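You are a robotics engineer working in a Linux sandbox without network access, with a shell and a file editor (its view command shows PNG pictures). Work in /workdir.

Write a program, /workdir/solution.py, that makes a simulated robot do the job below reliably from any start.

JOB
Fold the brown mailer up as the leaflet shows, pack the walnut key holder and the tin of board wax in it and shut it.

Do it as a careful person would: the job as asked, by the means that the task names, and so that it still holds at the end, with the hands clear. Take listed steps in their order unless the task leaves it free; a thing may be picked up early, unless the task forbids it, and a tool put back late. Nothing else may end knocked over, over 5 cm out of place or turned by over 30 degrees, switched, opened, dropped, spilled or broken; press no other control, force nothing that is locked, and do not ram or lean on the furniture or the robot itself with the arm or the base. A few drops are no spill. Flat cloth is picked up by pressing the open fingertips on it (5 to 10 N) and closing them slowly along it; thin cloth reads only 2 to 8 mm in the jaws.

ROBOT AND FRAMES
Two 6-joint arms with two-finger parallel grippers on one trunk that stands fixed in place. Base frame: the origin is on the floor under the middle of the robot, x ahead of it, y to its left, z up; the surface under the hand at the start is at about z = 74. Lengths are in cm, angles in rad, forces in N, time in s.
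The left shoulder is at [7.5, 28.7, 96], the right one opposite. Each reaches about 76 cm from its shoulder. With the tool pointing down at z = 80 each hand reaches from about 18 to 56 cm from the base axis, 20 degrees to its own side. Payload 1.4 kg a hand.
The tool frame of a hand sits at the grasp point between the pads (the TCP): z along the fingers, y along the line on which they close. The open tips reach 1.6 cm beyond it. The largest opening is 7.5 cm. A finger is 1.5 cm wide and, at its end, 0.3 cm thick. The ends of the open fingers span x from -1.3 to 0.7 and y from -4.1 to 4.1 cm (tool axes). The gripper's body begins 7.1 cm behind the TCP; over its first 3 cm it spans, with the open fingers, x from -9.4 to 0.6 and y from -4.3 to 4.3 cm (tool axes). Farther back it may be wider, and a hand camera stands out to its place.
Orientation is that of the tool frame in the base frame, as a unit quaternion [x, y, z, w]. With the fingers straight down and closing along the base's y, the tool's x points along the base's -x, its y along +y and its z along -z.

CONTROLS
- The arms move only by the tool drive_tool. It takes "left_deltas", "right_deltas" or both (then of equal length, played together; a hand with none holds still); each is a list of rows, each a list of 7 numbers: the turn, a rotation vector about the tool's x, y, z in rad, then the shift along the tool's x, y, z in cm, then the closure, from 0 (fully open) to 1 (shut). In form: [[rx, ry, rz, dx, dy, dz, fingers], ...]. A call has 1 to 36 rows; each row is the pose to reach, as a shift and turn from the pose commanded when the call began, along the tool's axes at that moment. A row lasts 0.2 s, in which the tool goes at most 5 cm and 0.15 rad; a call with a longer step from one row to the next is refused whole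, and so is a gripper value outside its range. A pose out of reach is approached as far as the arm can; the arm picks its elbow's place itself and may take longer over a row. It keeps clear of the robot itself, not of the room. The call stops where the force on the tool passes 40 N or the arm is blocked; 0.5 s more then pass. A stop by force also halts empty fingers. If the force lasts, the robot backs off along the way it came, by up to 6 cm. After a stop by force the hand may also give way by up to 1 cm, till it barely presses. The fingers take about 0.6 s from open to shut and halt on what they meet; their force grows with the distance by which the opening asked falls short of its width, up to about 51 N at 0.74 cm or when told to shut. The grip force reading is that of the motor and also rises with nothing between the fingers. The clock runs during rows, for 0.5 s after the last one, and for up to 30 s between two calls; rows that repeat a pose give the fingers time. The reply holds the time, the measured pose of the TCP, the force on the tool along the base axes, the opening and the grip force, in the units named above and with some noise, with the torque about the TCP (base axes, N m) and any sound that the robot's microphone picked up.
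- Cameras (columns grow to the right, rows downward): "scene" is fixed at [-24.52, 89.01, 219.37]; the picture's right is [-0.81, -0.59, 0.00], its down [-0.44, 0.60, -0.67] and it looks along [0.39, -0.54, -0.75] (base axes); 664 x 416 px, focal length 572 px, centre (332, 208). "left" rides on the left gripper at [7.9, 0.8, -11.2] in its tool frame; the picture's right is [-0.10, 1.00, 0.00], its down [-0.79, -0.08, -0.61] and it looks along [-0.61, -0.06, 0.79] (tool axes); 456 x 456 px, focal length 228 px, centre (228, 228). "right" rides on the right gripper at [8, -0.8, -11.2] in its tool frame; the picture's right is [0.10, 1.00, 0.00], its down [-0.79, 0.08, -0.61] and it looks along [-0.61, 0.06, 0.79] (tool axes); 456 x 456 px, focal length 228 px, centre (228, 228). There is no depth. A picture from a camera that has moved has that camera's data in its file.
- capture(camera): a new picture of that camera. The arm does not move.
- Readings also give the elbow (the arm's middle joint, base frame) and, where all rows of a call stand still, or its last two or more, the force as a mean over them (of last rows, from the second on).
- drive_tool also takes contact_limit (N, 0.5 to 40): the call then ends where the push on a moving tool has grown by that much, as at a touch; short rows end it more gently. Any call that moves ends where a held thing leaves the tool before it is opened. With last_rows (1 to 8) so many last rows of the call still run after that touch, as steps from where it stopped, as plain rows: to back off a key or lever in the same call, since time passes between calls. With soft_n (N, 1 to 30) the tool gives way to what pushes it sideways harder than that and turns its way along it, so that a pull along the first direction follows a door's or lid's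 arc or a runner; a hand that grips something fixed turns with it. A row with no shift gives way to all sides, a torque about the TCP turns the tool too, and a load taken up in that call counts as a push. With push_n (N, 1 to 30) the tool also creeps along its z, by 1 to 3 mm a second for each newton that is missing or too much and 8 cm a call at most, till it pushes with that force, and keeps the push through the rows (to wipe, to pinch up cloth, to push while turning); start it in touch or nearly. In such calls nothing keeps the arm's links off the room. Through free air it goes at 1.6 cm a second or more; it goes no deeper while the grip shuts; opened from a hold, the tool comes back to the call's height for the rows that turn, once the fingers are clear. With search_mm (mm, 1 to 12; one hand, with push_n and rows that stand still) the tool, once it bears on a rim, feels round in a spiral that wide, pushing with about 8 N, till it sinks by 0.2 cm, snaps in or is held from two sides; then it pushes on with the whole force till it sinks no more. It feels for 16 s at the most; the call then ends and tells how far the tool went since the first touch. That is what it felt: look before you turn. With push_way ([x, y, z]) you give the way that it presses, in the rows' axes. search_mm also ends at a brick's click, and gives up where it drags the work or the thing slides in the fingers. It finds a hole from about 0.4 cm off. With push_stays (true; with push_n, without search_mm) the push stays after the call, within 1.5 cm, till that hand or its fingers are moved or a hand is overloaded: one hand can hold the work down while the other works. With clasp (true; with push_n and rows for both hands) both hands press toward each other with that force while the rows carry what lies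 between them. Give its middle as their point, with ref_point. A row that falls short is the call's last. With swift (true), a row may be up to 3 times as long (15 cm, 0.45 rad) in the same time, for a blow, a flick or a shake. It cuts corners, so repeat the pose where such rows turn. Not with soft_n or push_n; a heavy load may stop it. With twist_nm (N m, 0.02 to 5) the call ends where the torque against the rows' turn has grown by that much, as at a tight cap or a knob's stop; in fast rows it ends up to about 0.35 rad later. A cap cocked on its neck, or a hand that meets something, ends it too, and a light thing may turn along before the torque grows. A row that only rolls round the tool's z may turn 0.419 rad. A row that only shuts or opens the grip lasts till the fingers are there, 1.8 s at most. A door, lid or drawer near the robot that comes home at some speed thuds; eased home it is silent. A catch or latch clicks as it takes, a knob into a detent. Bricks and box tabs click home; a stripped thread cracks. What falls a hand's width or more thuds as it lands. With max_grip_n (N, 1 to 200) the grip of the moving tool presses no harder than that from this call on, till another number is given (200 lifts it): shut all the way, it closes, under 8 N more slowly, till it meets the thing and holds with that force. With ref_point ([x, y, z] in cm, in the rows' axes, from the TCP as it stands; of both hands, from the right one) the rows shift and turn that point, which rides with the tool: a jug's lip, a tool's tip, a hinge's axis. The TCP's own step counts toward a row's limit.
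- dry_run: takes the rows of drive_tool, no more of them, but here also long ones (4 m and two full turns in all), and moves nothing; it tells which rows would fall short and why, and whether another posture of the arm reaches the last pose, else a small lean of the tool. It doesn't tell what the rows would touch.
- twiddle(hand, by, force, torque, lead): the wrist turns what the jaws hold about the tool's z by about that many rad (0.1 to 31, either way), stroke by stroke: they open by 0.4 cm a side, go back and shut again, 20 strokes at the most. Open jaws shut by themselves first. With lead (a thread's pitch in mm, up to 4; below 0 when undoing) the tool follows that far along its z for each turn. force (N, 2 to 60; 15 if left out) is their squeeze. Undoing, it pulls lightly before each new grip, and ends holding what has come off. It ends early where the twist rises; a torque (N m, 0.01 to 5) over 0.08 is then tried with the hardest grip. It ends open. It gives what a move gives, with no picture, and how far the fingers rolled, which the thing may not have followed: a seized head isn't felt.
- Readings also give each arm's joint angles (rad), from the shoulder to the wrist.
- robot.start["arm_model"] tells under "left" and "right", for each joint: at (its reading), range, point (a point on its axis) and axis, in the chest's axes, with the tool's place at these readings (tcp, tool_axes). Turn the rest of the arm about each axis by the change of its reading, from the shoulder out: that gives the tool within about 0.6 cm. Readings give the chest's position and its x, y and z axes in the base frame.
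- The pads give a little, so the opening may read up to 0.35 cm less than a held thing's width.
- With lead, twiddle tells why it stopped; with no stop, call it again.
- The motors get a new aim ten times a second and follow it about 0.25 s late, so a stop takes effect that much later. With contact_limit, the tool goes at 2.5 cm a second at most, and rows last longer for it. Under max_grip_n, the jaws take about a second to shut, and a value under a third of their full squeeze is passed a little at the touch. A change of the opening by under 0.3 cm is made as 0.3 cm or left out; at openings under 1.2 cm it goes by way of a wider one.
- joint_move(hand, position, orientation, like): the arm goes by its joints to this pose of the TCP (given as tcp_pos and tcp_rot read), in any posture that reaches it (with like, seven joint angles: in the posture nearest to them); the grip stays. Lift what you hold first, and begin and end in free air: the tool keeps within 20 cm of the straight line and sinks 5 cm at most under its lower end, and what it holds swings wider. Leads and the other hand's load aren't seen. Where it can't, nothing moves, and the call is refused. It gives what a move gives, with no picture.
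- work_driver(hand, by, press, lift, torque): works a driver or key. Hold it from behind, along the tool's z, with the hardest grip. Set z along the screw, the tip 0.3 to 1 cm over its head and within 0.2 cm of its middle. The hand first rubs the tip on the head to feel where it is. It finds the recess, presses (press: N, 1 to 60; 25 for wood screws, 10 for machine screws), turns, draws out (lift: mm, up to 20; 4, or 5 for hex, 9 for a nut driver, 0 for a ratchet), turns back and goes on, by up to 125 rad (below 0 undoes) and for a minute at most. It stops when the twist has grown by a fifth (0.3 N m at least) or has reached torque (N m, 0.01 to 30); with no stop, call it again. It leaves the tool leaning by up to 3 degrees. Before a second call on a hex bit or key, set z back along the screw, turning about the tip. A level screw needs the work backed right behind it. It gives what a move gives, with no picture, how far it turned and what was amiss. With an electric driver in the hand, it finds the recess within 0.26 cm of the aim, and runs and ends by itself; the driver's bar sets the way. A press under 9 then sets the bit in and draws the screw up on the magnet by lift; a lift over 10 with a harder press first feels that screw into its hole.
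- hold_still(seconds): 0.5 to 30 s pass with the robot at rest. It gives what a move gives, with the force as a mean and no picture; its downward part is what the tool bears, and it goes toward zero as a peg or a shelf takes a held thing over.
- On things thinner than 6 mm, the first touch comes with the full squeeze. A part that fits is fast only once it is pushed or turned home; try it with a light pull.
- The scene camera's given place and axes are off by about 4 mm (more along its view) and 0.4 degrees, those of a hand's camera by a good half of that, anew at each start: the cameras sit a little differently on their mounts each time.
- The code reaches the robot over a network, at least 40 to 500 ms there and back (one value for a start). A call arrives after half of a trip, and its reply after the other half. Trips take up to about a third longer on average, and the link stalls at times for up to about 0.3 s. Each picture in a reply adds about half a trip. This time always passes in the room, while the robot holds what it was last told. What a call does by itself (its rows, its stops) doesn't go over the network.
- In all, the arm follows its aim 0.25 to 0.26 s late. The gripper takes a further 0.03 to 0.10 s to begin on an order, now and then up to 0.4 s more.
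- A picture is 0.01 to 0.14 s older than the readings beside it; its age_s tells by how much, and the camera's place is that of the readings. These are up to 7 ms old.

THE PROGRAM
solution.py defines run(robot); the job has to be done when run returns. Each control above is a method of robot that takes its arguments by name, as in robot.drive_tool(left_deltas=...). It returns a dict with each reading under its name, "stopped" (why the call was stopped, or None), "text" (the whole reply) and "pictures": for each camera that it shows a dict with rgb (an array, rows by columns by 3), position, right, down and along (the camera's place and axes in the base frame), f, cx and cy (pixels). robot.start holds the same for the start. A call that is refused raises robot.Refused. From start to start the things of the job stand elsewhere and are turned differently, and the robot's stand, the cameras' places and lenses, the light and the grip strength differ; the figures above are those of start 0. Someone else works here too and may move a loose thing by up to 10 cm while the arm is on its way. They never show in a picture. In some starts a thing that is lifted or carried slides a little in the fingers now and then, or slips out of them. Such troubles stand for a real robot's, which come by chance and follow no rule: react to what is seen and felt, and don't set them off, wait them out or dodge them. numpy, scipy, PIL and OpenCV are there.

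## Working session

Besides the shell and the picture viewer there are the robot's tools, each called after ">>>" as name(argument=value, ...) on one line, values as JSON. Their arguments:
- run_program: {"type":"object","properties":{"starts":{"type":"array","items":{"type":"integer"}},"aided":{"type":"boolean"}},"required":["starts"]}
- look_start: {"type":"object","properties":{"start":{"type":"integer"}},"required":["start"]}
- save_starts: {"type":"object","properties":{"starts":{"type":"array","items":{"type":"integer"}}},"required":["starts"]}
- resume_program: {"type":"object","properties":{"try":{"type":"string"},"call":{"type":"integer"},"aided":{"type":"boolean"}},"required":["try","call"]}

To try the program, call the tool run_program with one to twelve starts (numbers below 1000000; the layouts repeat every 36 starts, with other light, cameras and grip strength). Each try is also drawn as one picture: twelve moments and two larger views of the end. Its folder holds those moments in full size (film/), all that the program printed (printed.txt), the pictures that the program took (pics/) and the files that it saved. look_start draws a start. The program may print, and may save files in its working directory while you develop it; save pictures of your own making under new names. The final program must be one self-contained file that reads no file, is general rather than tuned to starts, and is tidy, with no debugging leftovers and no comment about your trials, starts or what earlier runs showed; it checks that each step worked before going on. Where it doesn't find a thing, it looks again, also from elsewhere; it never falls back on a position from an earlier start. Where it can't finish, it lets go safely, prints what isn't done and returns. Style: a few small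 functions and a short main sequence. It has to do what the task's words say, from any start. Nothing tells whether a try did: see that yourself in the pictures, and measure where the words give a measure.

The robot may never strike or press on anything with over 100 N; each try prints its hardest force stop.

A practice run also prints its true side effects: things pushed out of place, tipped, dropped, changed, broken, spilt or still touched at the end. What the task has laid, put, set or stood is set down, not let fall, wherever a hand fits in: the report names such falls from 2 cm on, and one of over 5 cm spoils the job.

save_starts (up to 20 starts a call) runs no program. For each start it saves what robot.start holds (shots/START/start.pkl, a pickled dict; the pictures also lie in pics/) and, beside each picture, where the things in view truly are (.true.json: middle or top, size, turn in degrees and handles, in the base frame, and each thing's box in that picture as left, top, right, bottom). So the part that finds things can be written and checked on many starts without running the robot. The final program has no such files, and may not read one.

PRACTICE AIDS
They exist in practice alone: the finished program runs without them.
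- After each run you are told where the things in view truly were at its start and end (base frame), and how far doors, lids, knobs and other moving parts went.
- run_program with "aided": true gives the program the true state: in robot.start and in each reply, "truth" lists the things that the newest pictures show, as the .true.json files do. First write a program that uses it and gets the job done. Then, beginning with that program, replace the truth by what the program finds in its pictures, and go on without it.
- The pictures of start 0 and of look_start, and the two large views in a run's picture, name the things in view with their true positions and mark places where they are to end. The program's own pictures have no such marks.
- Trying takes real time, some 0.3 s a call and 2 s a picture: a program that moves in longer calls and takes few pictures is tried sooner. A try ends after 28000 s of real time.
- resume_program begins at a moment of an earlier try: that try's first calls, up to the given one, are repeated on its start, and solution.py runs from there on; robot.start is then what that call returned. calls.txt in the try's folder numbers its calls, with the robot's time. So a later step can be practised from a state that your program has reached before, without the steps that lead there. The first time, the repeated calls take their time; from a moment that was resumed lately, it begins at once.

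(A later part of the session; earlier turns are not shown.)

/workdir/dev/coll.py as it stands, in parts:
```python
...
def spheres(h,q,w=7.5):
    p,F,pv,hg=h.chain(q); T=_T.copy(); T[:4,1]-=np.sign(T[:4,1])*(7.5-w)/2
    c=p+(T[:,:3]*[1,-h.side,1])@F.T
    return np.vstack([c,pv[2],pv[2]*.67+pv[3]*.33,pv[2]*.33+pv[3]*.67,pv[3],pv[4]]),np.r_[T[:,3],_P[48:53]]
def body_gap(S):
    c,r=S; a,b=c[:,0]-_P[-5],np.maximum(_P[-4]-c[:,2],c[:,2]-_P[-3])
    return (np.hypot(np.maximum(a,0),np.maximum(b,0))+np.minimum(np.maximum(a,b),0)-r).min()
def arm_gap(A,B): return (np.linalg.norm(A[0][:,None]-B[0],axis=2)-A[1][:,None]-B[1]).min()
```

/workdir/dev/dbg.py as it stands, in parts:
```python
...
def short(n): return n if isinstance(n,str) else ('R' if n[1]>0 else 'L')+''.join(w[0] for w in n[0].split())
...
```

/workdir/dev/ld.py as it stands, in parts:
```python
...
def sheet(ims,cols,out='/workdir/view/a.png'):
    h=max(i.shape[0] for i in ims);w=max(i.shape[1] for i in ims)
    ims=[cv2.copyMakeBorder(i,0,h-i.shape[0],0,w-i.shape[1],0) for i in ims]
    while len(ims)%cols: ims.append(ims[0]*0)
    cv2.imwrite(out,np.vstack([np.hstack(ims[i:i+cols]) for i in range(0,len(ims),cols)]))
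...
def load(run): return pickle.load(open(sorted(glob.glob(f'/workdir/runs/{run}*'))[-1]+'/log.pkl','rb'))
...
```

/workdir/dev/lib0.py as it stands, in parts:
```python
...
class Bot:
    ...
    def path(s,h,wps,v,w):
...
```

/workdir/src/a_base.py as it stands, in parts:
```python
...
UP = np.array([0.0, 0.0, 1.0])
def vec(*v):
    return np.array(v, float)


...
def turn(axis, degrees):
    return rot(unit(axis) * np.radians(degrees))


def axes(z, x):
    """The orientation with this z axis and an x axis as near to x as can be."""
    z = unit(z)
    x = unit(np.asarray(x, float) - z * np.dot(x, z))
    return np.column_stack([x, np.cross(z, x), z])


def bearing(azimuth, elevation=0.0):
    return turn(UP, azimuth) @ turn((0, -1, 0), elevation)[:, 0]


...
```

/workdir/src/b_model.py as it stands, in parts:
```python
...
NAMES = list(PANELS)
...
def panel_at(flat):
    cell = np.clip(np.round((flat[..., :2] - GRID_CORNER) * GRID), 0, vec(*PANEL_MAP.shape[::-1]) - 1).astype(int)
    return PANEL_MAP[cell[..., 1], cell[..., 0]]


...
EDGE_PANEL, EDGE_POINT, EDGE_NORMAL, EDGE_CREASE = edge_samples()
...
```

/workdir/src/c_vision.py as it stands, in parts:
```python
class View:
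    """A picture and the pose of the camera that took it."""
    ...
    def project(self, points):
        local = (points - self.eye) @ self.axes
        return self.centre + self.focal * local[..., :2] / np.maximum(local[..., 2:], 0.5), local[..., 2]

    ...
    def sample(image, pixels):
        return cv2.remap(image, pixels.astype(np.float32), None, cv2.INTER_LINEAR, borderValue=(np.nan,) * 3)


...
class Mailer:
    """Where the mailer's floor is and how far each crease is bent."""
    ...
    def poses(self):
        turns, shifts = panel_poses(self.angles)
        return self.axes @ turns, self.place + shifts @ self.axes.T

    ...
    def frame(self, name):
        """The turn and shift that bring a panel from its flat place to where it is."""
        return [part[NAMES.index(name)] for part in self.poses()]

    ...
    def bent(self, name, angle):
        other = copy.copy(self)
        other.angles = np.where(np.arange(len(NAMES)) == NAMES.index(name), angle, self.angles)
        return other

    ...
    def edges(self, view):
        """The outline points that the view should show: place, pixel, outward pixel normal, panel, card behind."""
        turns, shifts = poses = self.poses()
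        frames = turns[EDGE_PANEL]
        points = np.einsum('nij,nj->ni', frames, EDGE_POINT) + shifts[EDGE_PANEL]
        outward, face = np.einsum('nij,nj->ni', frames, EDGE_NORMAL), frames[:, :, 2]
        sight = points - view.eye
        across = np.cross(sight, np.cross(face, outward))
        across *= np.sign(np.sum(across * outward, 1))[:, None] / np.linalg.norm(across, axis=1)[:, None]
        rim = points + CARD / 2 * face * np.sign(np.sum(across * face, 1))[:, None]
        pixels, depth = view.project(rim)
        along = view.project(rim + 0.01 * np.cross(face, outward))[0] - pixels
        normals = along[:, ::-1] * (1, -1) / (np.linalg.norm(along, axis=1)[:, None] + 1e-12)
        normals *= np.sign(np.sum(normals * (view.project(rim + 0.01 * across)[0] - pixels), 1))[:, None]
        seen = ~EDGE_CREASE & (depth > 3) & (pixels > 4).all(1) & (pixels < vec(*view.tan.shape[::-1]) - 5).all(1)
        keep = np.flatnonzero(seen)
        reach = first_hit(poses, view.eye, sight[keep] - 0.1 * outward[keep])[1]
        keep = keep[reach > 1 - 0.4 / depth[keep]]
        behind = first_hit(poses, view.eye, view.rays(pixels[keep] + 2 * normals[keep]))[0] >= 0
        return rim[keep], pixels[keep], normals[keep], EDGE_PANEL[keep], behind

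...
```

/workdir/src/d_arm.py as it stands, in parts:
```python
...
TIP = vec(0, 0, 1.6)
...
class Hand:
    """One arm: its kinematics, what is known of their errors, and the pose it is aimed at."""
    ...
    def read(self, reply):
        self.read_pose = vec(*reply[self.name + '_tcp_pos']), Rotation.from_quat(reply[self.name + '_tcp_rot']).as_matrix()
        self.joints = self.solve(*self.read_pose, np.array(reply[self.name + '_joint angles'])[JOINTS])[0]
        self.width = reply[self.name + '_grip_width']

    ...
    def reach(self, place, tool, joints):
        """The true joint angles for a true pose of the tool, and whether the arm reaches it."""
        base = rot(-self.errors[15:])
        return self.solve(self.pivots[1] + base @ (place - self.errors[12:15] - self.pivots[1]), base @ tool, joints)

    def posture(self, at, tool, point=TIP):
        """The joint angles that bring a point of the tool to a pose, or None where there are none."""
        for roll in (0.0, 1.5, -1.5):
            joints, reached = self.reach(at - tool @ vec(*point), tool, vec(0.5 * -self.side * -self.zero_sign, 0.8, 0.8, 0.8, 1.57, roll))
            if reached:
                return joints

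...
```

View /workdir/start0/pics/000_scene.png

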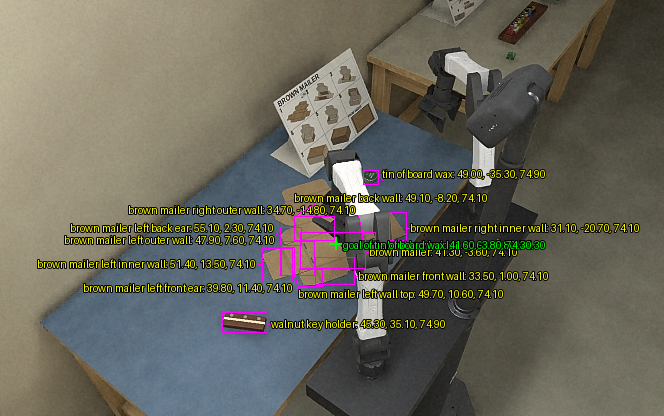

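```bash
cd /workdir && ls view runs | head -100; cat runs/041_start9/printed.txt | head -40; cat dev/dry.py dev/coll.py dev/mp.py dev/trk.py dev/ld.py; cat mk.sh
```

```text
runs:
002_start1
004_start15
005_start15
006_start28
007_start15
008_start15
009_start15
010_start9
011_start9
012_start9
013_start9
014_start9
015_start9
016_start15
017_start15
018_start9
019_start9
020_start27
021_start27
022_start27
023_start27
024_start27
025_start27
025_start4
026_start27
027_start27
028_start27
029_start27
030_start15
031_start15
032_start15
033_start9
034_start15
035_start15
036_start9
037_start9
038_start9
039_start9
040_start9
041_start9

view:
a.png
m0.png
m1.png
m2.png
cal [-0.17  0.2   0.06  0.21 -1.65 -5.59] [-0.07 -0.03  0.24 -0.1  -1.11  1.66] [0.04 0.04 0.07] [ 0.09 -0.09 -0.52]
[-12.23  -0.23][-5.77  0.04] w6.46 F[ -0.5   0.7 -24.9] tilt 0
 up 31.4 [-11.42   3.22][-5.83  0.27] w6.32 F[  0.    0.4 -23.9] tilt 0
 rest 10.9
[-12.33  -0.19][-6.04  0.  ] w6.29 F[ -1.3  -0.3 -22.7] tilt 0
 up 55.5 [-10.2    4.56][-5.9  0.6] w5.85 F[ -1.1   1.2 -22.2] tilt 0
 rest 25.9
rest 25.9
fork 25.9 [-10.37   0.64][-6.69  3.21] w4.49 F[ 1.4  1.2 -2.2] tilt 0
half 25.9 [-10.48   1.06][-8.38  2.56] w2.58 F[ 1.6  1.5 -2.2] tilt 1
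grip 50.2 [-8.76  2.99][-8.55  3.16] w0.27 F[-0.6 -2.1 -0.9] tilt 0
radius 4.126678528861598
60 54.0 [-8.48  3.37][-8.25  3.52] w0.27 F[ 2.8  2.3 -5.9] tilt 3 [45.55  0.97 74.48] [0.15, -0.27, 0.02]
90 89.0 [-6.53  4.46][-6.26  4.47] w0.27 F[-1.5 -2.   3.8] tilt 6 [47.1   1.11 74.44] [0.45, -0.11, -0.04]
120 119.2 [-3.73  4.15][-3.49  4.02] w0.27 F[-0.5 -0.8  0.6] tilt 6 [47.58  1.38 74.49] [0.28, -0.09, -0.05]
135 133.8 [-3.31  3.29][-3.12  3.1 ] w0.27 F[-1.   0.   1.3] tilt 4 [48.45  1.69 74.66] [0.19, -0.1, -0.1]
150 140.2 [-2.32  3.44][-2.18  3.21] w0.27 F[-0.2  0.2 -0.6] tilt 7 [48.55  1.92 74.63] [0.1, -0.29, 0.08]
90 91.8 [-5.98  4.05][-5.71  4.04] w0.27 F[ 2.3  1.5 -2.9] tilt 3
rest 79.5
79.5
79.5
79.5
# kinematic dry run of solution.py: python3 dev/dry.py START
import sys,pickle,json,glob,os,numpy as np
from scipy.spatial.transform import Rotation
s=sys.argv[1]; G={}
exec(compile(open('/workdir/solution.py').read(),'solution.py','exec'),G)
st=pickle.load(open(f'/workdir/shots/{s}/start.pkl','rb'))
st['truth']=[t for f in glob.glob(f'/workdir/shots/{s}/pics/*.true.json') for t in json.load(open(f))['things']]
sys.path.insert(0,'/workdir/dev'); import coll,traceback
class Fake:
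    Refused=Exception
    def __init__(s): s.start=st; s.H={n:G['Hand'](st,n) for n in('left','right')}; s.P={n:h.read_pose for n,h in s.H.items()}; s.q={n:h.joints for n,h in s.H.items()}; s.w={n:7.5 for n in s.H}; s.t=0
    def rep(s):
        r=dict(stopped=None,text='',t=s.t,truth=[])
        for n in s.H:
            r[n+'_tcp_pos']=s.P[n][0]; r[n+'_tcp_rot']=Rotation.from_matrix(s.P[n][1]).as_quat(); r[n+'_joint angles']=np.insert(s.q[n],2,0); r[n+'_grip_width']=s.w[n]; r[n+'_grip_force']=0
        return r
    def drive_tool(s,**k):
        P0=dict(s.P); worst=[99]*5
        for i in range(max(len(k.get(n+'_deltas',[])) for n in s.H)):
            for n,h in s.H.items():
                if n+'_deltas' in k:
                    p,R=P0[n]; row=np.array(k[n+'_deltas'][i])
                    s.P[n]=p+R@row[3:6],R@G['rot'](row[:3]); s.q[n]=h.solve(*s.P[n],s.q[n])[0]; s.w[n]=7.5*(1-row[6])
            S=[coll.spheres(h,s.q[n],s.w[n]) for n,h in s.H.items()]
            worst=np.minimum(worst,[coll.body_gap(S[0]),coll.body_gap(S[1]),coll.arm_gap(*S)]+[(x[0][2:,2]-x[1][2:]).min()-74+.5 for x in S])
        if worst.min()<2: print('!! CLOSE bodyL,R arms tableL,R',worst.round(1),[f'{f.name}:{f.lineno}' for f in traceback.extract_stack() if f.filename=='solution.py' and f.name not in('f','move','run')])
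        s.t+=.5+.2*max(len(k.get(n+'_deltas',[])) for n in s.H)
        return s.rep()
    def hold_still(s,seconds): return s.rep()
    def capture(s,camera): return dict(pictures=st['pictures'],truth=[])
C=G['Cell']; C.fit=lambda *a,**k:100; C.find_fingertips=lambda *a:0; C.picture=lambda *a:None
G['Log'].save=lambda s:0; G['DRY']=True
f=Fake(); G['run'](f); print('dry time',f.t)
import numpy as np
_P=np.load('/workdir/dev/coll.npy'); _T=_P[:48].reshape(-1,4); _T=_T[_T[:,3]>0]
def spheres(h,q,w=7.5):
    p,F,pv,hg=h.chain(q); T=_T.copy(); T[:4,1]-=np.sign(T[:4,1])*(7.5-w)/2
    c=p+(T[:,:3]*[1,-h.side,1])@F.T
    return np.vstack([c,pv[2],pv[2]*.67+pv[3]*.33,pv[2]*.33+pv[3]*.67,pv[3],pv[4]]),np.r_[T[:,3],_P[48:53]]
def body_gap(S):
    c,r=S; a,b=c[:,0]-_P[-5],np.maximum(_P[-4]-c[:,2],c[:,2]-_P[-3])
    return (np.hypot(np.maximum(a,0),np.maximum(b,0))+np.minimum(np.maximum(a,b),0)-r).min()
def arm_gap(A,B): return (np.linalg.norm(A[0][:,None]-B[0],axis=2)-A[1][:,None]-B[1]).min()
import sys,glob,cv2,numpy as np,os
# usage: mp.py run pattern cols scale [from to]
def montage(fs,cols,sc,out='view/a.png',gam=1.0,crop=None):
    ims=[]
    for f in fs:
        im=cv2.imread(f)
        if crop: im=im[crop[1]:crop[3],crop[0]:crop[2]]
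        im=(255*(im/255.)**gam).astype(np.uint8)
        im=cv2.resize(im,None,fx=sc,fy=sc,interpolation=cv2.INTER_CUBIC if sc>1 else cv2.INTER_AREA)
        cv2.putText(im,os.path.basename(f)[:-4],(3,14),0,.5,(0,255,255),1); ims.append(im)
    h=max(i.shape[0] for i in ims);w=max(i.shape[1] for i in ims)
    ims=[cv2.copyMakeBorder(i,0,h-i.shape[0],0,w-i.shape[1],0) for i in ims]
    while len(ims)%cols: ims.append(ims[0]*0)
    cv2.imwrite(out,np.vstack([np.hstack(ims[i:i+cols]) for i in range(0,len(ims),cols)]))
if __name__=='__main__':
    import argparse
    a=argparse.ArgumentParser();a.add_argument('run');a.add_argument('pat');a.add_argument('-c',type=int,default=4);a.add_argument('-s',type=float,default=1);a.add_argument('-g',type=float,default=1);a.add_argument('-r',default=':');a.add_argument('-k',default=None);a.add_argument('-o',default='view/a.png');a.add_argument('-n',default=None)
    a=a.parse_args()
    d=sorted(glob.glob(f'runs/{a.run}*'))[-1]
    fs=sorted(glob.glob(f'{d}/pics/*{a.pat}*.png')) if '/' not in a.pat else sorted(glob.glob(f'{d}/{a.pat}*.png'))
    if a.n: lo,hi=map(int,a.n.split(':')); fs=[f for f in fs if lo<=int(os.path.basename(f).split('_')[0])<=hi]
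    fs=eval('fs['+a.r+']')
    montage(fs,a.c,a.s,a.o,a.g,[int(x) for x in a.k.split(',')] if a.k else None); print(len(fs))
# replay a log, track mailer with no truth; args: run, sheet from, to
exec(open('/workdir/dev/ld.py').read())
L=load(sys.argv[1]); lo,hi=map(int,sys.argv[2:4]); R=Replay(L); c=Cell(R); m=c.mailer=true_mailer(R.T); c.unsure(1,2)
ims=[];V=[];n=0
for i,cam in R.walk(c):
    v=c.picture(cam); V.append(v)
    if n<4: c.find_fingertips(v)
    if L[i+1:] and L[i+1][0]=='capture': continue
    if n>=4: c.unsure(1,2,.1,{'front':20})
    k=c.fit(V); t=R.T['brown mailer']
    if n==3: off=m.place[:2]-t['centre'][:2]
    if lo<=n<hi:
        print(n,k,m.place[:2]-off-t['centre'][:2],round(yaw_of(m)-t['yaw'],1),angs(m.angles),'| true',angs(true_angles(R.T)))
        ims+=[draw(m,v) for v in V]
    V=[]; n+=1
    if n>=hi: break
sheet([cv2.resize(i,None,fx=.75,fy=.75,interpolation=cv2.INTER_AREA) for i in ims[-12:]],4)
import glob,pickle,sys,time
for f in sorted(glob.glob('/workdir/src/[a-y]_*.py')): exec(compile(open(f).read(),f,'exec'))
np.set_printoptions(precision=2,suppress=True,linewidth=200)
def draw(m,view,sc=1):
    im=cv2.resize(view.rgb[:,:,::-1].clip(0,255).astype(np.uint8),None,fx=sc,fy=sc,interpolation=cv2.INTER_CUBIC)
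    _,px,n,pan,beh=m.edges(view)
    for p,b in zip(px,beh): cv2.circle(im,tuple(np.int32((p+.5)*sc*16-8)),12,(0,255,0) if b else (0,0,255),-1,cv2.LINE_AA,4)
    return im
def sheet(ims,cols,out='/workdir/view/a.png'):
    h=max(i.shape[0] for i in ims);w=max(i.shape[1] for i in ims)
    ims=[cv2.copyMakeBorder(i,0,h-i.shape[0],0,w-i.shape[1],0) for i in ims]
    while len(ims)%cols: ims.append(ims[0]*0)
    cv2.imwrite(out,np.vstack([np.hstack(ims[i:i+cols]) for i in range(0,len(ims),cols)]))
exec(open('/workdir/dev/dbg.py').read())
def load(run): return pickle.load(open(sorted(glob.glob(f'/workdir/runs/{run}*'))[-1]+'/log.pkl','rb'))
class Replay:
    """feeds the logged readings and commands into a Cell; yields at captures"""
    def __init__(s,L): s.L=L; s.start=L[0][2]; s.Refused=Exception; s.cur=None; s.T={t['name']:t for t in s.start.get('truth',[])}
    def capture(s,camera): return s.cur
    def walk(s,c):
        for i,(n,k,r) in enumerate(s.L[1:],1):
            if n=='drive_tool':
                for h,hd in c.hands.items():
                    if h+'_deltas' in k:
                        p,R=hd.sent; q=hd.sent_joints
                        for row in np.array(k[h+'_deltas']): P=(p+R@row[3:6],R@rot(row[:3])); q=hd.solve(*P,q)[0]
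                        hd.sent=P; hd.sent_joints=q
                    hd.read(r)
            if n=='capture':
                s.cur=r
                for t in r.get('truth',[]): s.T[t['name']]=t
                yield i,k['camera']
#!/bin/bash
cd /workdir; cat src/[a-y]_*.py dev/dbg.py "$@" > solution.py; python3 -m py_compile solution.py
```

```bash
cd /workdir && cat dev/leaf.py; ls runs/041_start9 runs/041_start9/film; ls shots | wc -l; cat runs/041_start9/calls.txt | tail -5; ls runs/002_start1/pics | head -50
```

```text
import pickle,numpy as np,cv2
st=pickle.load(open('shots/29/start.pkl','rb'))
im=st['pictures']['scene']['rgb'][:,:,::-1].copy()
cv2.imwrite('view/a.png',cv2.resize(im[110:400,370:],None,fx=4,fy=4,interpolation=cv2.INTER_CUBIC))
runs/041_start9:
calls.txt
film
film.png
log.pkl
pics
printed.txt
solution.py

runs/041_start9/film:
00_0s.png
01_11s.png
02_16s.png
03_28s.png
04_39s.png
05_52s.png
06_58s.png
07_70s.png
08_83s.png
09_122s.png
10_153s.png
11_185s.png
36
79 153.1 s capture
80 153.3 s capture
81 184.2 s hold_still
82 184.3 s capture
83 184.6 s capture
000_left.json
000_left.png
000_right.json
000_right.png
000_scene.json
000_scene.png
```

View /workdir/runs/041_start9/film.png

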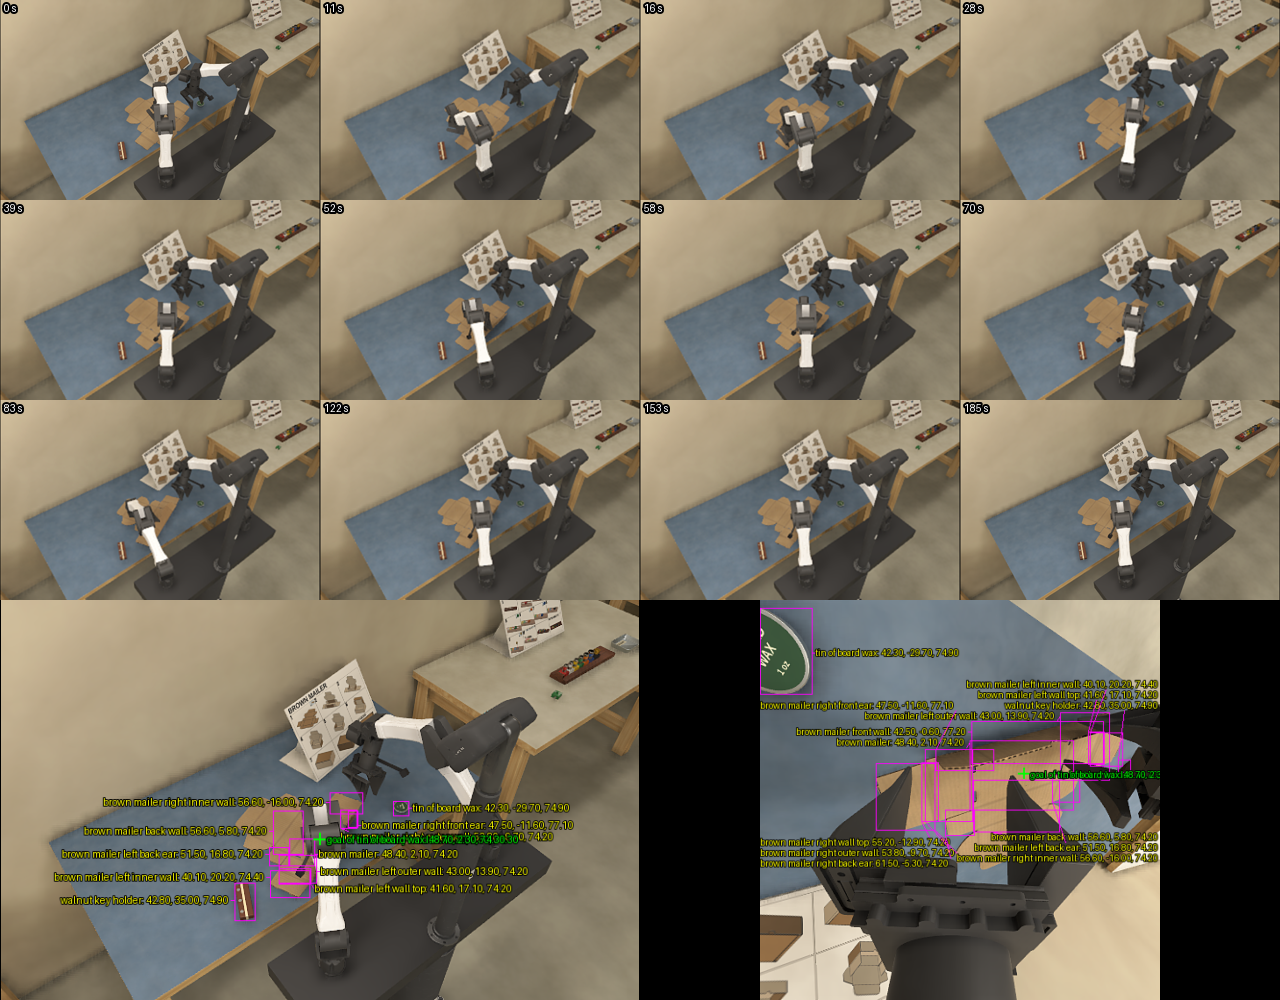

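```bash
cd /workdir && ls runs/041_start9/pics | grep png | tr '\n' ' '; python3 dev/mp.py 041 right -c 4 -s 1 -r 1:17:2 -g 0.7; cat dev/griprect.py; python3 - <<'E'
import numpy as np
P=np.load('/workdir/dev/coll.npy'); np.set_printoptions(precision=1,suppress=True); print(P[:48].reshape(-1,4),P[48:])
import pickle
s=pickle.load(open('/workdir/shots/9/start.pkl','rb')); print(s['arm_model']['left'])
E
```

```text
000_left.png 000_right.png 000_scene.png 002_left.png 003_right.png 006_left.png 007_right.png 009_left.png 010_right.png 013_left.png 014_right.png 018_left.png 019_right.png 030_left.png 031_right.png 033_left.png 034_right.png 037_left.png 038_right.png 046_left.png 047_right.png 049_left.png 050_right.png 053_left.png 054_right.png 056_left.png 057_right.png 060_left.png 061_right.png 063_left.png 064_right.png 067_left.png 068_right.png 070_left.png 071_right.png 074_left.png 075_right.png 077_left.png 078_right.png 081_left.png 082_right.png 084_left.png 085_right.png 088_left.png 089_right.png 092_left.png 093_right.png 096_left.png 097_right.png 100_left.png 101_right.png 8
import pickle,numpy as np,cv2,sys
sys.path.insert(0,'dev')
from rect import proj
L=pickle.load(open('runs/006_start28/grip.pkl','rb'))
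ims=[]
sc=30
for i,(ax,off) in ((0,(0,-3.75)),(1,(0,0)),(4,(1,0.6)),(5,(1,0.6))):
    (p,R),pic=L[i]
    A,Z=np.meshgrid(np.arange(-13,13,1/sc),np.arange(-22,5,1/sc))
    P=np.zeros(A.shape+(3,));P[...,ax]=A;P[...,1-ax]=(-off if ax==0 else off);P[...,2]=Z
    q=proj(pic,P@R.T+p).astype(np.float32)-.5
    im=cv2.remap(pic['rgb'][:,:,::-1].copy(),q[...,0],q[...,1],cv2.INTER_CUBIC)
    im=(255*(im/255.)**.55).astype(np.uint8)
    for g in range(-12,13,2):
        x=int((g+13)*sc);cv2.putText(im,str(g),(x-8,22),0,.4,(0,0,255))
        for k in range(-22,5,2):
            y=int((k+22)*sc); cv2.circle(im,(x,y),1,(0,0,255),-1); cv2.putText(im,str(k),(2,y+4),0,.4,(0,0,255))
    ims.append(im)
cv2.imwrite('view/a.png',np.vstack([np.hstack(ims[:2]),np.hstack(ims[2:])]))
[[  0.4   3.8   1.8   0.4]
 [ -0.1  -3.8   0.6   1. ]
 [  0.5   4.7  -4.2   1.1]
 [  0.1  -5.2  -5.5   1.3]
 [ -6.2   5.3  -8.8   0.9]
 [ -5.6  -6.1  -6.    0.8]
 [ -9.1   4.8  -5.7   1. ]
 [ -8.8  -5.2  -6.5   1. ]
 [ -5.5  -0.  -14.    1.9]
 [  8.8   1.4 -11.5   1.6]
 [  4.2  -5.  -13.4  -2.4]
 [ -4.1  -0.1 -16.5   3.3]] [ 6.4  3.7  4.4  5.   4.5 16.4 79.2 86.7 -0.6 -0.9]
{'at': [0.55728, 0.29653, 0.0, 1.58685, 1.24285, 1.56085, 0.5524], 'range': [[-2.58309, 3.01942], [-1.53589, 2.05949], [0.0, 0.0], [0.03491, 3.05433], [-1.53589, 1.53589], [0.03491, 3.10669], [-2.05949, 2.05949]], 'point': [[6.0, 30.0, -4.09], [7.7, 28.94, 0.0], [7.7, 28.94, 0.0], [14.24, 24.86, 25.25], [35.59, 11.55, 23.42], [39.04, 9.41, 16.08], [35.72, 11.44, 12.49]], 'axis': [[0.0, 0.0, -1.0], [0.5289, 0.8487, 0.0], [0.0, 0.0, 0.0], [0.5289, 0.8487, 0.0], [0.5289, 0.8487, 0.0], [0.8486, -0.5289, 0.0153], [-0.0077, 0.0165, 0.9998]], 'slides': [False, False, False, False, False, False, False], 'tcp': [31.42, 11.24, -0.64], 'tool_axes': [[-1.0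, 0.005, -0.0078], [0.0051, 0.9999, -0.0165], [0.0077, -0.0165, -0.9998]]}
```

View /workdir/view/a.png

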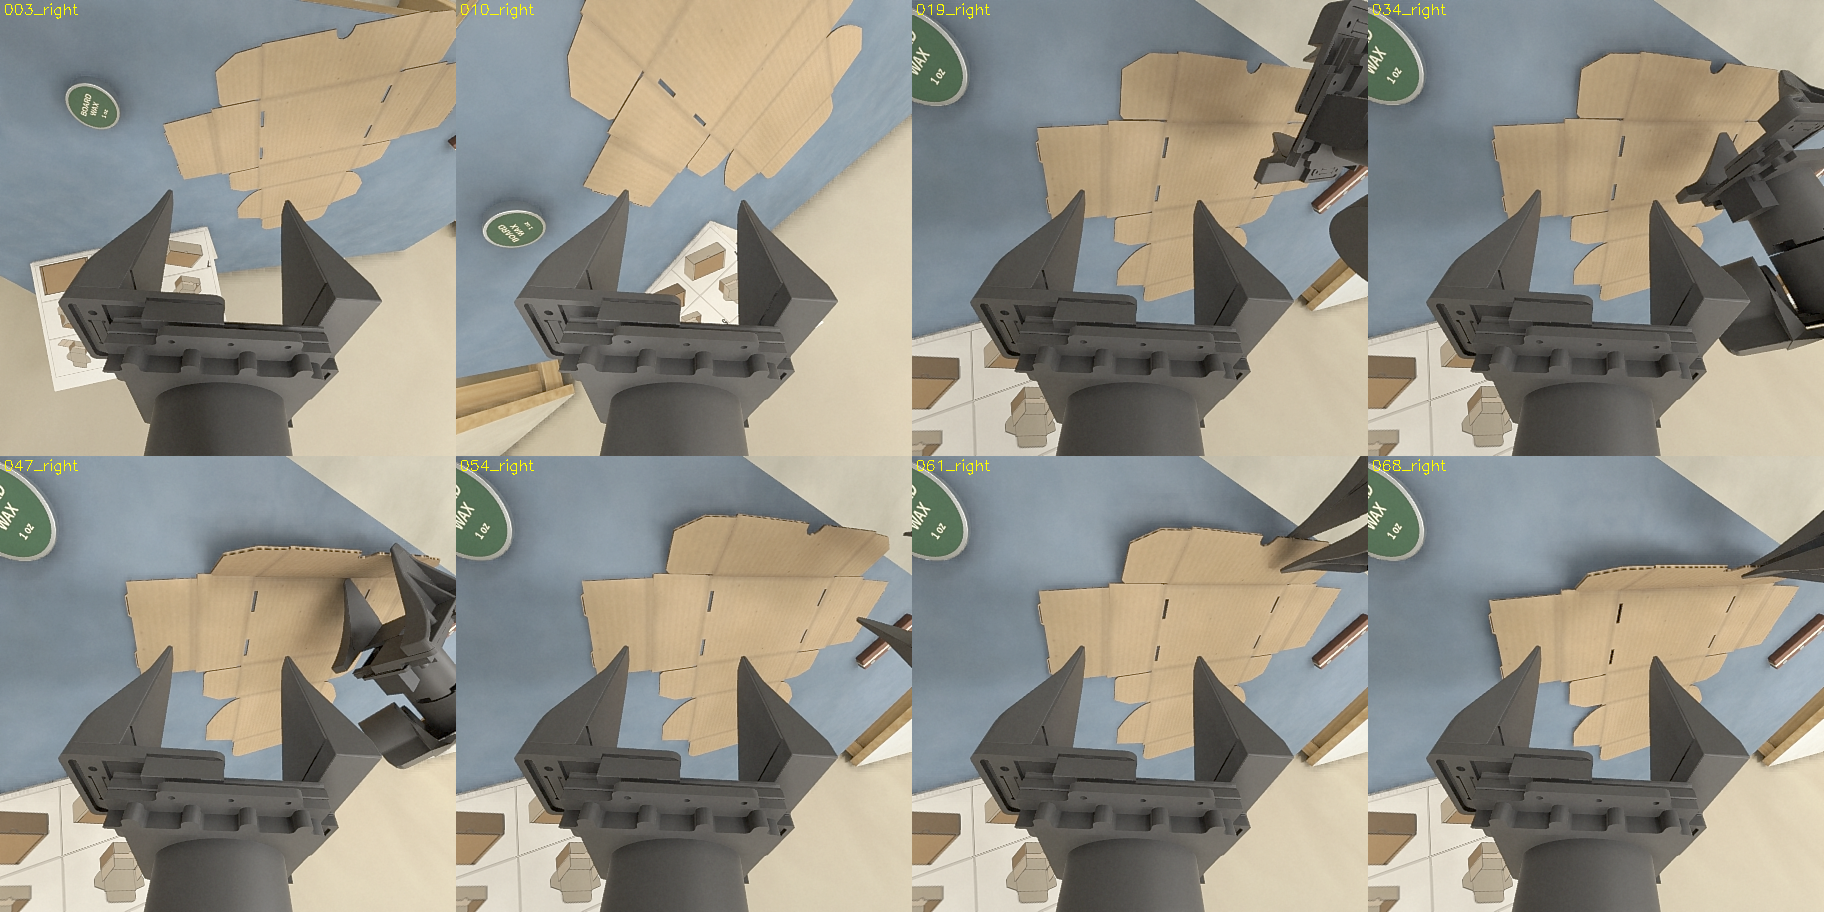

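```bash
cd /workdir && python3 dev/griprect.py && python3 -c "
import cv2
im=cv2.imread('view/a.png'); cv2.imwrite('view/a.png',cv2.resize(im,None,fx=.75,fy=.75,interpolation=cv2.INTER_AREA))"
```

```text
(no output)
```

View /workdir/view/a.png

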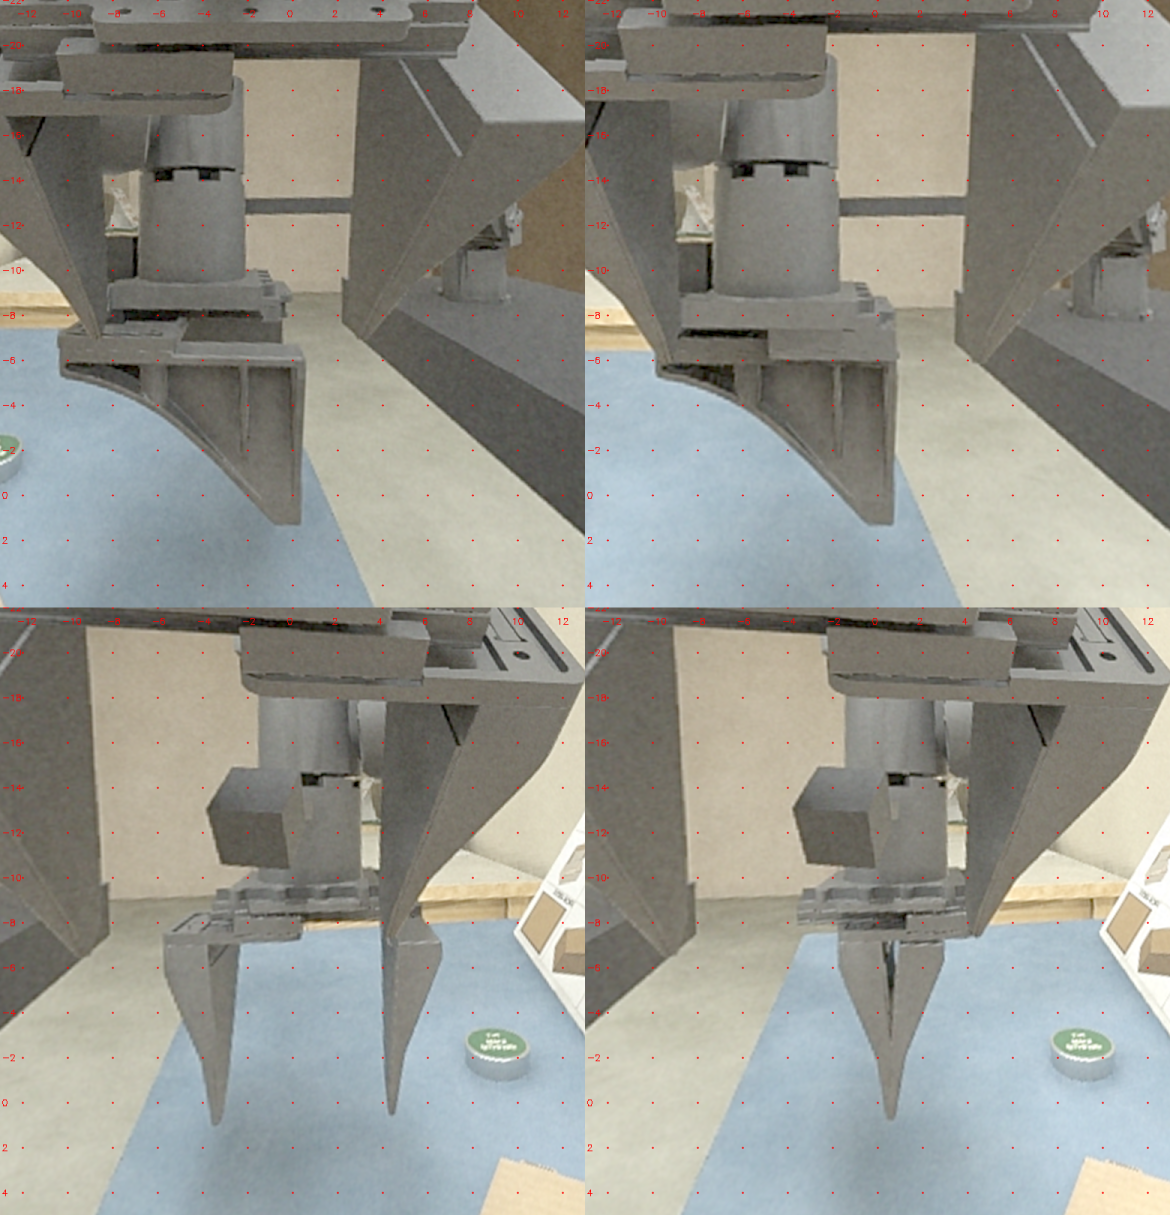

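```bash
cd /workdir && python3 - <<'E'
import re
s=open('src/d_arm.py').read()
s=s.replace("vec(0.5 * -self.side * -self.zero_sign, 0.8, 0.8, 0.8, 1.57, roll)","vec(0.5, 0.8, 1.2, 0.8, 1.57, roll)")
open('src/d_arm.py','w').write(s)
E
cat dev/rmap.py; cat > dev/hull.py <<'E'
# clearance of a hand from the card, the table, the robot; needs ld.py loaded
from scipy.spatial import ConvexHull
import sys; sys.path.insert(0,'/workdir/dev'); import coll
def _pl(v): return np.unique(ConvexHull(np.array(v,float)).equations.round(5),axis=0)
_F=[[(x,t,1.6) for x in(-.6,.6) for t in(0,.3)]+[(x,t,-2.5) for x in(-4.5,.6) for t in(0,1.)],
    [(x,t,-2.5) for x in(-4.5,.6) for t in(0,1.)]+[(x,t,z) for x in(-10.2,.6) for t in(.2,2.3) for z in(-5.3,-7.1)]]
_B=[[(x,y,z) for x in(-9.4,.6) for y in(-4.3,4.3) for z in(-7.1,-10.1)],
    [(-4.3+3*np.cos(a),3*np.sin(a),z) for a in np.arange(8)*np.pi/4 for z in(-10,-22)]]
_FP,_BP=[_pl(v) for v in _F],[_pl(v) for v in _B]
_g=np.stack(np.meshgrid(np.arange(-23,23.1,.5),np.arange(-12.1,29.3,.5)),-1).reshape(-1,2); _i=panel_at(_g)
CP=np.vstack([np.c_[_g[_i>=0],np.zeros((_i>=0).sum())],EDGE_POINT]); CI=np.r_[_i[_i>=0],EDGE_PANEL]
def cloud(m):
    T,S=m.poses(); return np.einsum('nij,nj->ni',T[CI],CP[:])+S[CI]
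def sd(P,E): return (P@E[:,:3].T+E[:,3]).max(1)
def card_gap(m,h,at,tool,gap,point=TIP,skip=(),pts=None):
    P=((cloud(m) if pts is None else pts)-at)@tool+point
    Q=P.copy(); Q[:,1]=np.abs(Q[:,1])-gap/2
    f=[sd(Q,E) for E in _FP]; sk=np.isin(CI,[NAMES.index(n) for n in skip])
    parts={'tip':np.where(sk,9,f[0]),'fing':np.where(sk,9,f[1]),'palm':sd(P,_BP[0]),'mot':sd(P,_BP[1]),'cam':np.linalg.norm(P-[8.7,-.8*h.side,-12.2],axis=1)-2.9}
    k=min(parts,key=lambda k:parts[k].min()); return parts[k].min()-.15,k+':'+short(NAMES[CI[parts[k].argmin()]])
def table_gap(h,at,tool,gap,point=TIP):
    V=np.array([(x,s*(t+gap/2),z) for x,t,z in _F[1] for s in(1,-1)]+_B[0]+_B[1])
    return min(((V-point)@tool.T+at)[:,2].min(),(tool@(vec(8.7,-.8*h.side,-12.2)-point)+at)[2]-2.9)-74
def margin(h,q): return np.minimum(q-h.limits[:,0],h.limits[:,1]-q).min()
def check(h,seq,other=None,skip=(),point=TIP,verbose=False):
    """seq of (mailer, at, tool, gap) -> worst card, table, body, other arm, joint margin"""
    q=None; W=dict(card=(99,''),table=99,body=99,arm=99,joint=9)
    for m,at,tool,gap in seq:
        if q is None: q=h.posture(at,tool,point); ok=q is not None
        else: q,ok=h.reach(at-tool@point,tool,q)
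        r=dict(card=card_gap(m,h,at,tool,gap,point,skip),table=table_gap(h,at,tool,gap,point),body=99,arm=99,joint=-1)
        if ok:
            S=coll.spheres(h,q,gap); r.update(body=coll.body_gap(S),joint=margin(h,q),arm=coll.arm_gap(S,other) if other else 99)
        else: q=None
        if verbose: print(show(r),q)
        W={k:min(W[k],r[k]) for k in W}
    W['q']=q; return W
def show(W): return f"card {W['card'][0]:4.1f} {W['card'][1]:10s} table {W['table']:4.1f} body {W['body']:4.1f} arm {W['arm']:4.1f} joint {W['joint']:.2f}"
def score(W): return min(W['card'][0],W['table']-1.5,W['body']-1.5,W['arm']-1.5,W['joint']*10)
_st=pickle.load(open('/workdir/shots/9/start.pkl','rb')); HL,HR=Hand(_st,'left'),Hand(_st,'right')
def gp(m,name,u,v,heading,cam):
    """fingers point along heading (deg, flat plane); cam=+1: camera to the left of the heading"""
    spin,shift=m.frame(name)
    return spin@vec(u,v,0)+shift,spin@axes(bearing(heading),bearing(heading+90*cam))
def state(x,y,yaw,**k):
    m=Mailer(x,y,yaw)
    for n,a in k.items():
        for N in NAMES:
            if short(N)==n or (not isinstance(N,str) and short(N)[1:]==n): m=m.bent(N,a)
    return m
E
python3 - <<'E'
import pickle,glob,numpy as np
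np.set_printoptions(precision=1,suppress=True)
for s in range(0,36,3):
    st=pickle.load(open(f'/workdir/shots/{s}/start.pkl','rb')); m=st['arm_model']['left']; r=st['arm_model']['right']
    print(s,st['chest position'],m['point'][0],r['point'][0],np.round(st['left_tcp_pos']),np.round(st['right_tcp_pos']))
print(np.array(r['range'])[[0,1,3,4,5,6]],r['axis'][0])
E
```

```text
exec(open('/workdir/dev/ld.py').read())
st=pickle.load(open('shots/27/start.pkl','rb'))
H=Hand(st,'left'); print(H.limits.T, H.pivots)
for s in range(0,36,5): 
    t=pickle.load(open(f'shots/{s}/start.pkl','rb')); print(t['chest position'],np.round(Hand(t,'left').pivots[1],1),end='; ')
print()
# max lean of the hand's body toward azimuth az (0 = body leans away from robot, 90 = to the left), camera outward or inward
for x,y in [(30,0),(30,10),(40,-10),(40,0),(40,10),(40,20),(50,-10),(50,0),(50,10),(60,0),(60,10)]:
    out=[]
    for az in range(0,360,30):
        best=-1
        for roll in (0,):
            q=H.reach(vec(x,y,78)+UP*1.6,DOWN,vec(-.5,.8,.8,1.4,1.5,0)*0+H.joints)[0]
            for lean in range(0,95,5):
                d=vec(np.cos(np.radians(az)),np.sin(np.radians(az)),0)
                R=turn(np.cross(UP,d),lean)@DOWN
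                q,ok=H.reach(vec(x,y,78)-R@TIP,R,q)
                if ok: best=lean
                elif best>=0: break
        out.append(best)
    print((x,y),out)
0 [0.0, -0.0, 96.0] [6.0, 30.0, -4.09] [6.0, -30.0, -4.09] [ 26.   8. 101.] [ 32. -54.  95.]
3 [0.01, 0.01, 95.99] [6.0, 30.0, -4.09] [6.0, -30.0, -4.09] [27. 58. 95.] [ 37. -46.  95.]
6 [0.02, -0.0, 96.0] [6.0, 30.0, -4.09] [6.0, -30.0, -4.09] [ 16.  54. 101.] [27.  2. 95.]
9 [-0.0, 0.0, 96.01] [6.0, 30.0, -4.09] [6.0, -30.0, -4.09] [31. 11. 95.] [ 31. -13.  95.]
12 [0.01, 0.01, 96.01] [6.0, 30.0, -4.09] [6.0, -30.0, -4.09] [33. 22. 99.] [27. -1. 95.]
15 [0.0, 0.0, 95.99] [6.0, 30.0, -4.09] [6.0, -30.0, -4.09] [35. 18. 95.] [ 31. -13.  99.]
18 [-0.01, -0.01, 95.99] [6.0, 30.0, -4.09] [6.0, -30.0, -4.09] [33. 28. 95.] [27. -1. 95.]
21 [0.02, 0.02, 96.0] [6.0, 30.0, -4.09] [6.0, -30.0, -4.09] [34. 20. 95.] [ 27. -45.  98.]
24 [-0.0, 0.03, 96.0] [6.0, 30.0, -4.09] [6.0, -30.0, -4.09] [27. 46. 95.] [ 32. -53.  96.]
27 [-0.01, -0.02, 95.99] [6.0, 30.0, -4.09] [6.0, -30.0, -4.09] [34. 21. 99.] [33. -8. 95.]
30 [0.0, -0.02, 96.0] [6.0, 30.0, -4.09] [6.0, -30.0, -4.09] [31. 13. 95.] [ 34. -19.  95.]
33 [-0.02, -0.0, 95.99] [6.0, 30.0, -4.09] [6.0, -30.0, -4.09] [26. 59. 95.] [33. -7. 95.]
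[[-2.6  3. ]
 [-1.5  2.1]
 [ 0.   3.1]
 [-1.5  1.5]
 [ 0.   3.1]
 [-2.1  2.1]] [0.0, 0.0, 1.0]
```

```bash
cd /workdir && cat > dev/top.py <<'E'
exec(open('/workdir/dev/ld.py').read())
import json
ims=[]
for s in range(36):
    st=pickle.load(open(f'shots/{s}/start.pkl','rb')); v=View(st['pictures']['scene'])
    X,Y=np.meshgrid(np.arange(100,10,-.5),np.arange(75,-70,-.5),indexing='ij')
    im=cv2.remap(st['pictures']['scene']['rgb'][:,:,::-1].copy(),v.project(np.stack([X,Y,X*0+74],-1))[0].astype(np.float32),None,cv2.INTER_LINEAR)
    for x in (30,50,70):
        for y in (-40,-20,0,20,40): cv2.circle(im,(int((75-y)*2),int((100-x)*2)),1,(0,0,255),-1)
    cv2.putText(im,str(s),(3,14),0,.5,(0,255,255),1); ims.append(im)
sheet(ims,6)
E
python3 dev/top.py
```

```text
(no output)
```

View /workdir/view/a.png

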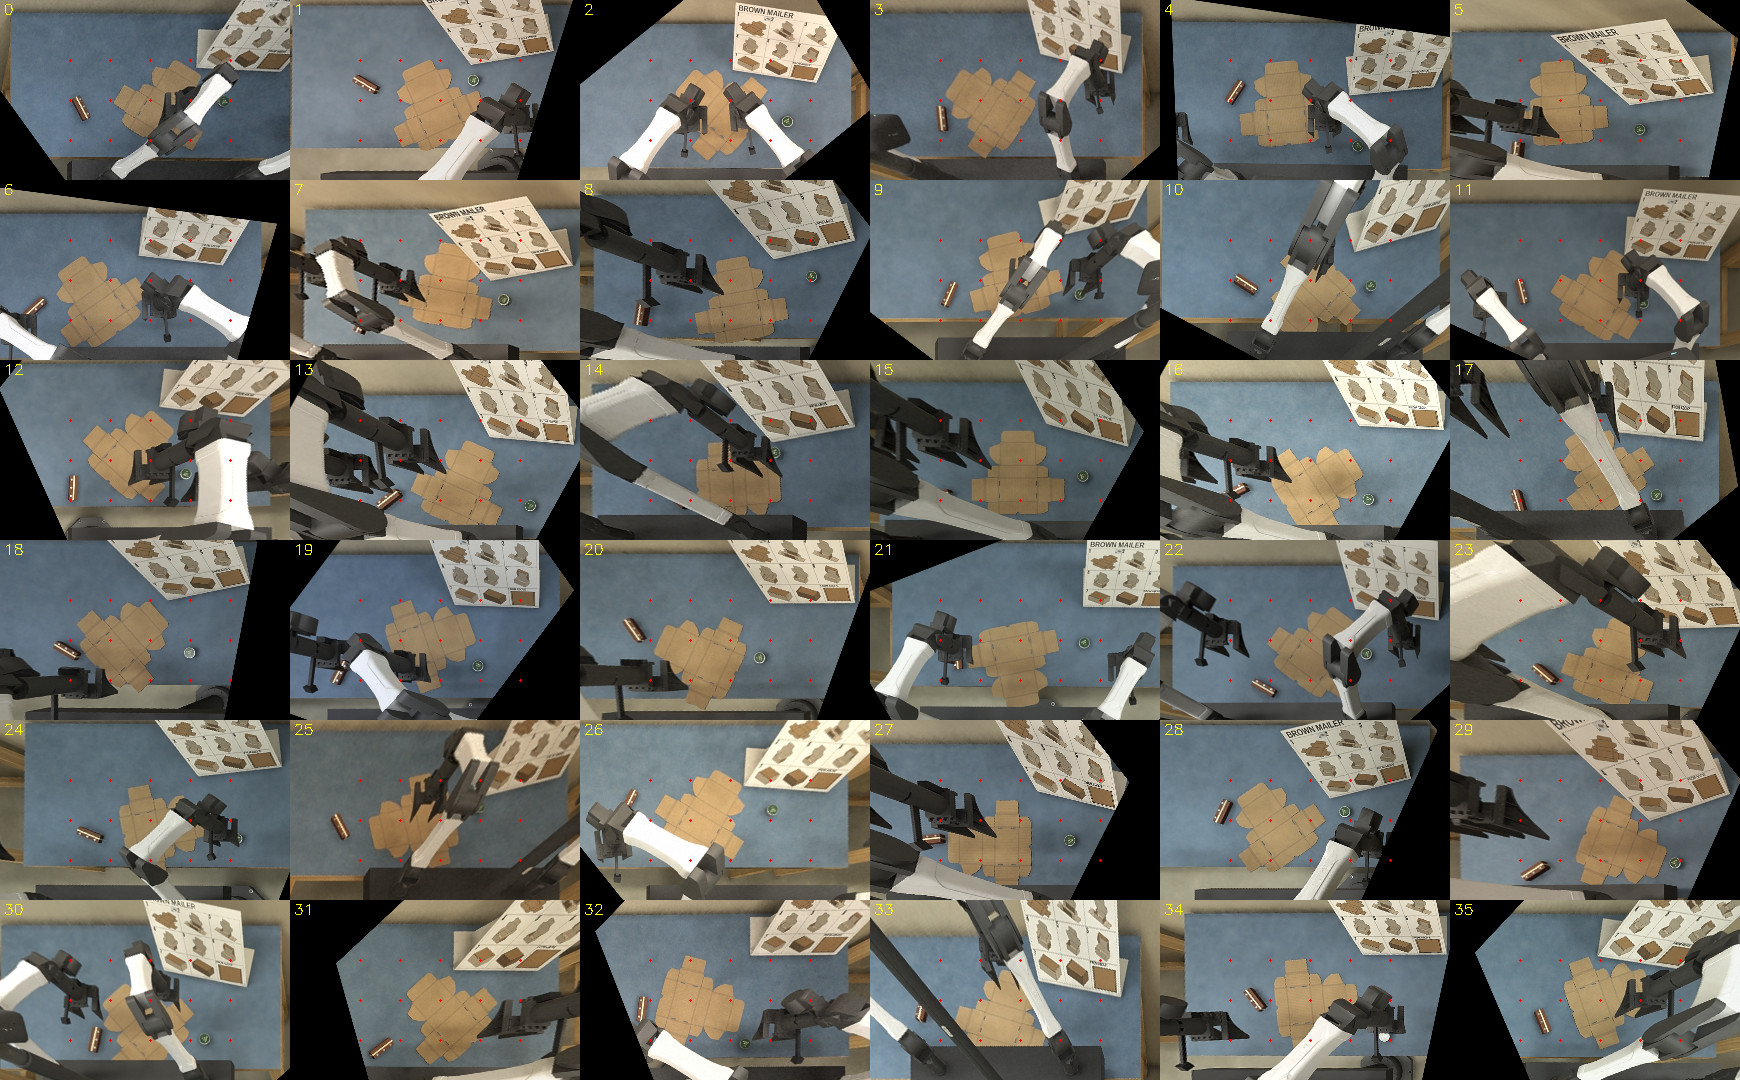

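```bash
cd /workdir && cat > dev/t10.py <<'E'
exec(open('/workdir/dev/ld.py').read())
import json
for s in range(36):
    T={t['name']:t for f in glob.glob(f'shots/{s}/pics/*.true.json') for t in json.load(open(f))['things']}
    if s==0: print([ (k,t) for k,t in T.items() if 'mailer' not in k])
    st=pickle.load(open(f'shots/{s}/start.pkl','rb')); v=View(st['pictures']['scene'])
    X,Y=np.meshgrid(np.arange(10,100,.5),np.arange(-70,80,.5),indexing='ij')
    im=View.sample(v.rgb,v.project(np.stack([X,Y,X*0+74],-1))[0]); blue=(im[...,2]-im[...,0])/(im[...,2]+im[...,0]+8)>.1
    xs=X[:,0][blue.sum(1)>25]; ys=Y[0][blue.sum(0)>20]
    L=[t for k,t in T.items() if 'leaflet' in k or 'stand' in k]
    o=''
    if L:
        t=L[0]; C=np.array([vec(*t['centre'][:2],0)+turn(UP,t['yaw'])@vec(a*t['size'][0]/2,b*t['size'][1]/2,0) for a in(1,-1) for b in(1,-1)])[:,:2]
        o=C[np.argsort(C[:,0]-C[:,1])][:2].round().astype(int).tolist(),t['yaw']
    g=lambda n:np.round(T[n]['centre'][:2]).astype(int).tolist() if n in T else None
    print(s,'edge',xs[0],xs[-1],ys[0],ys[-1],o,g('brown mailer'),T.get('brown mailer',{}).get('yaw'),g('walnut key holder'),g('tin of board wax'))
E
python3 dev/t10.py
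```

```text
[('walnut key holder', {'name': 'walnut key holder', 'centre': [45.3, 35.1, 74.9], 'size': [12.0, 4.2, 1.8], 'yaw': 28.0, 'tilt': 0, 'foot_top_z': [74.0, 75.8], 'box': [345, 175, 385, 231]}), ('tin of board wax', {'name': 'tin of board wax', 'centre': [49.0, -35.3, 74.9], 'size': [5.4, 5.4, 1.8], 'yaw': 97.0, 'tilt': 0, 'foot_top_z': [74.0, 75.8], 'box': [17, 243, 49, 266]})]
0 edge 22.0 93.0 -69.0 69.0  [41, -4] -121.0 [45, 35] [49, -35]Traceback (most recent call last):
  File "/workdir/dev/t10.py", line 16, in <module>
    print(s,'edge',xs[0],xs[-1],ys[0],ys[-1],o,g('brown mailer'),T.get('brown mailer',{}).get('yaw'),g('walnut key holder'),g('tin of board wax'))
                   ~~^^^
IndexError: index 0 is out of bounds for axis 0 with size 0
```

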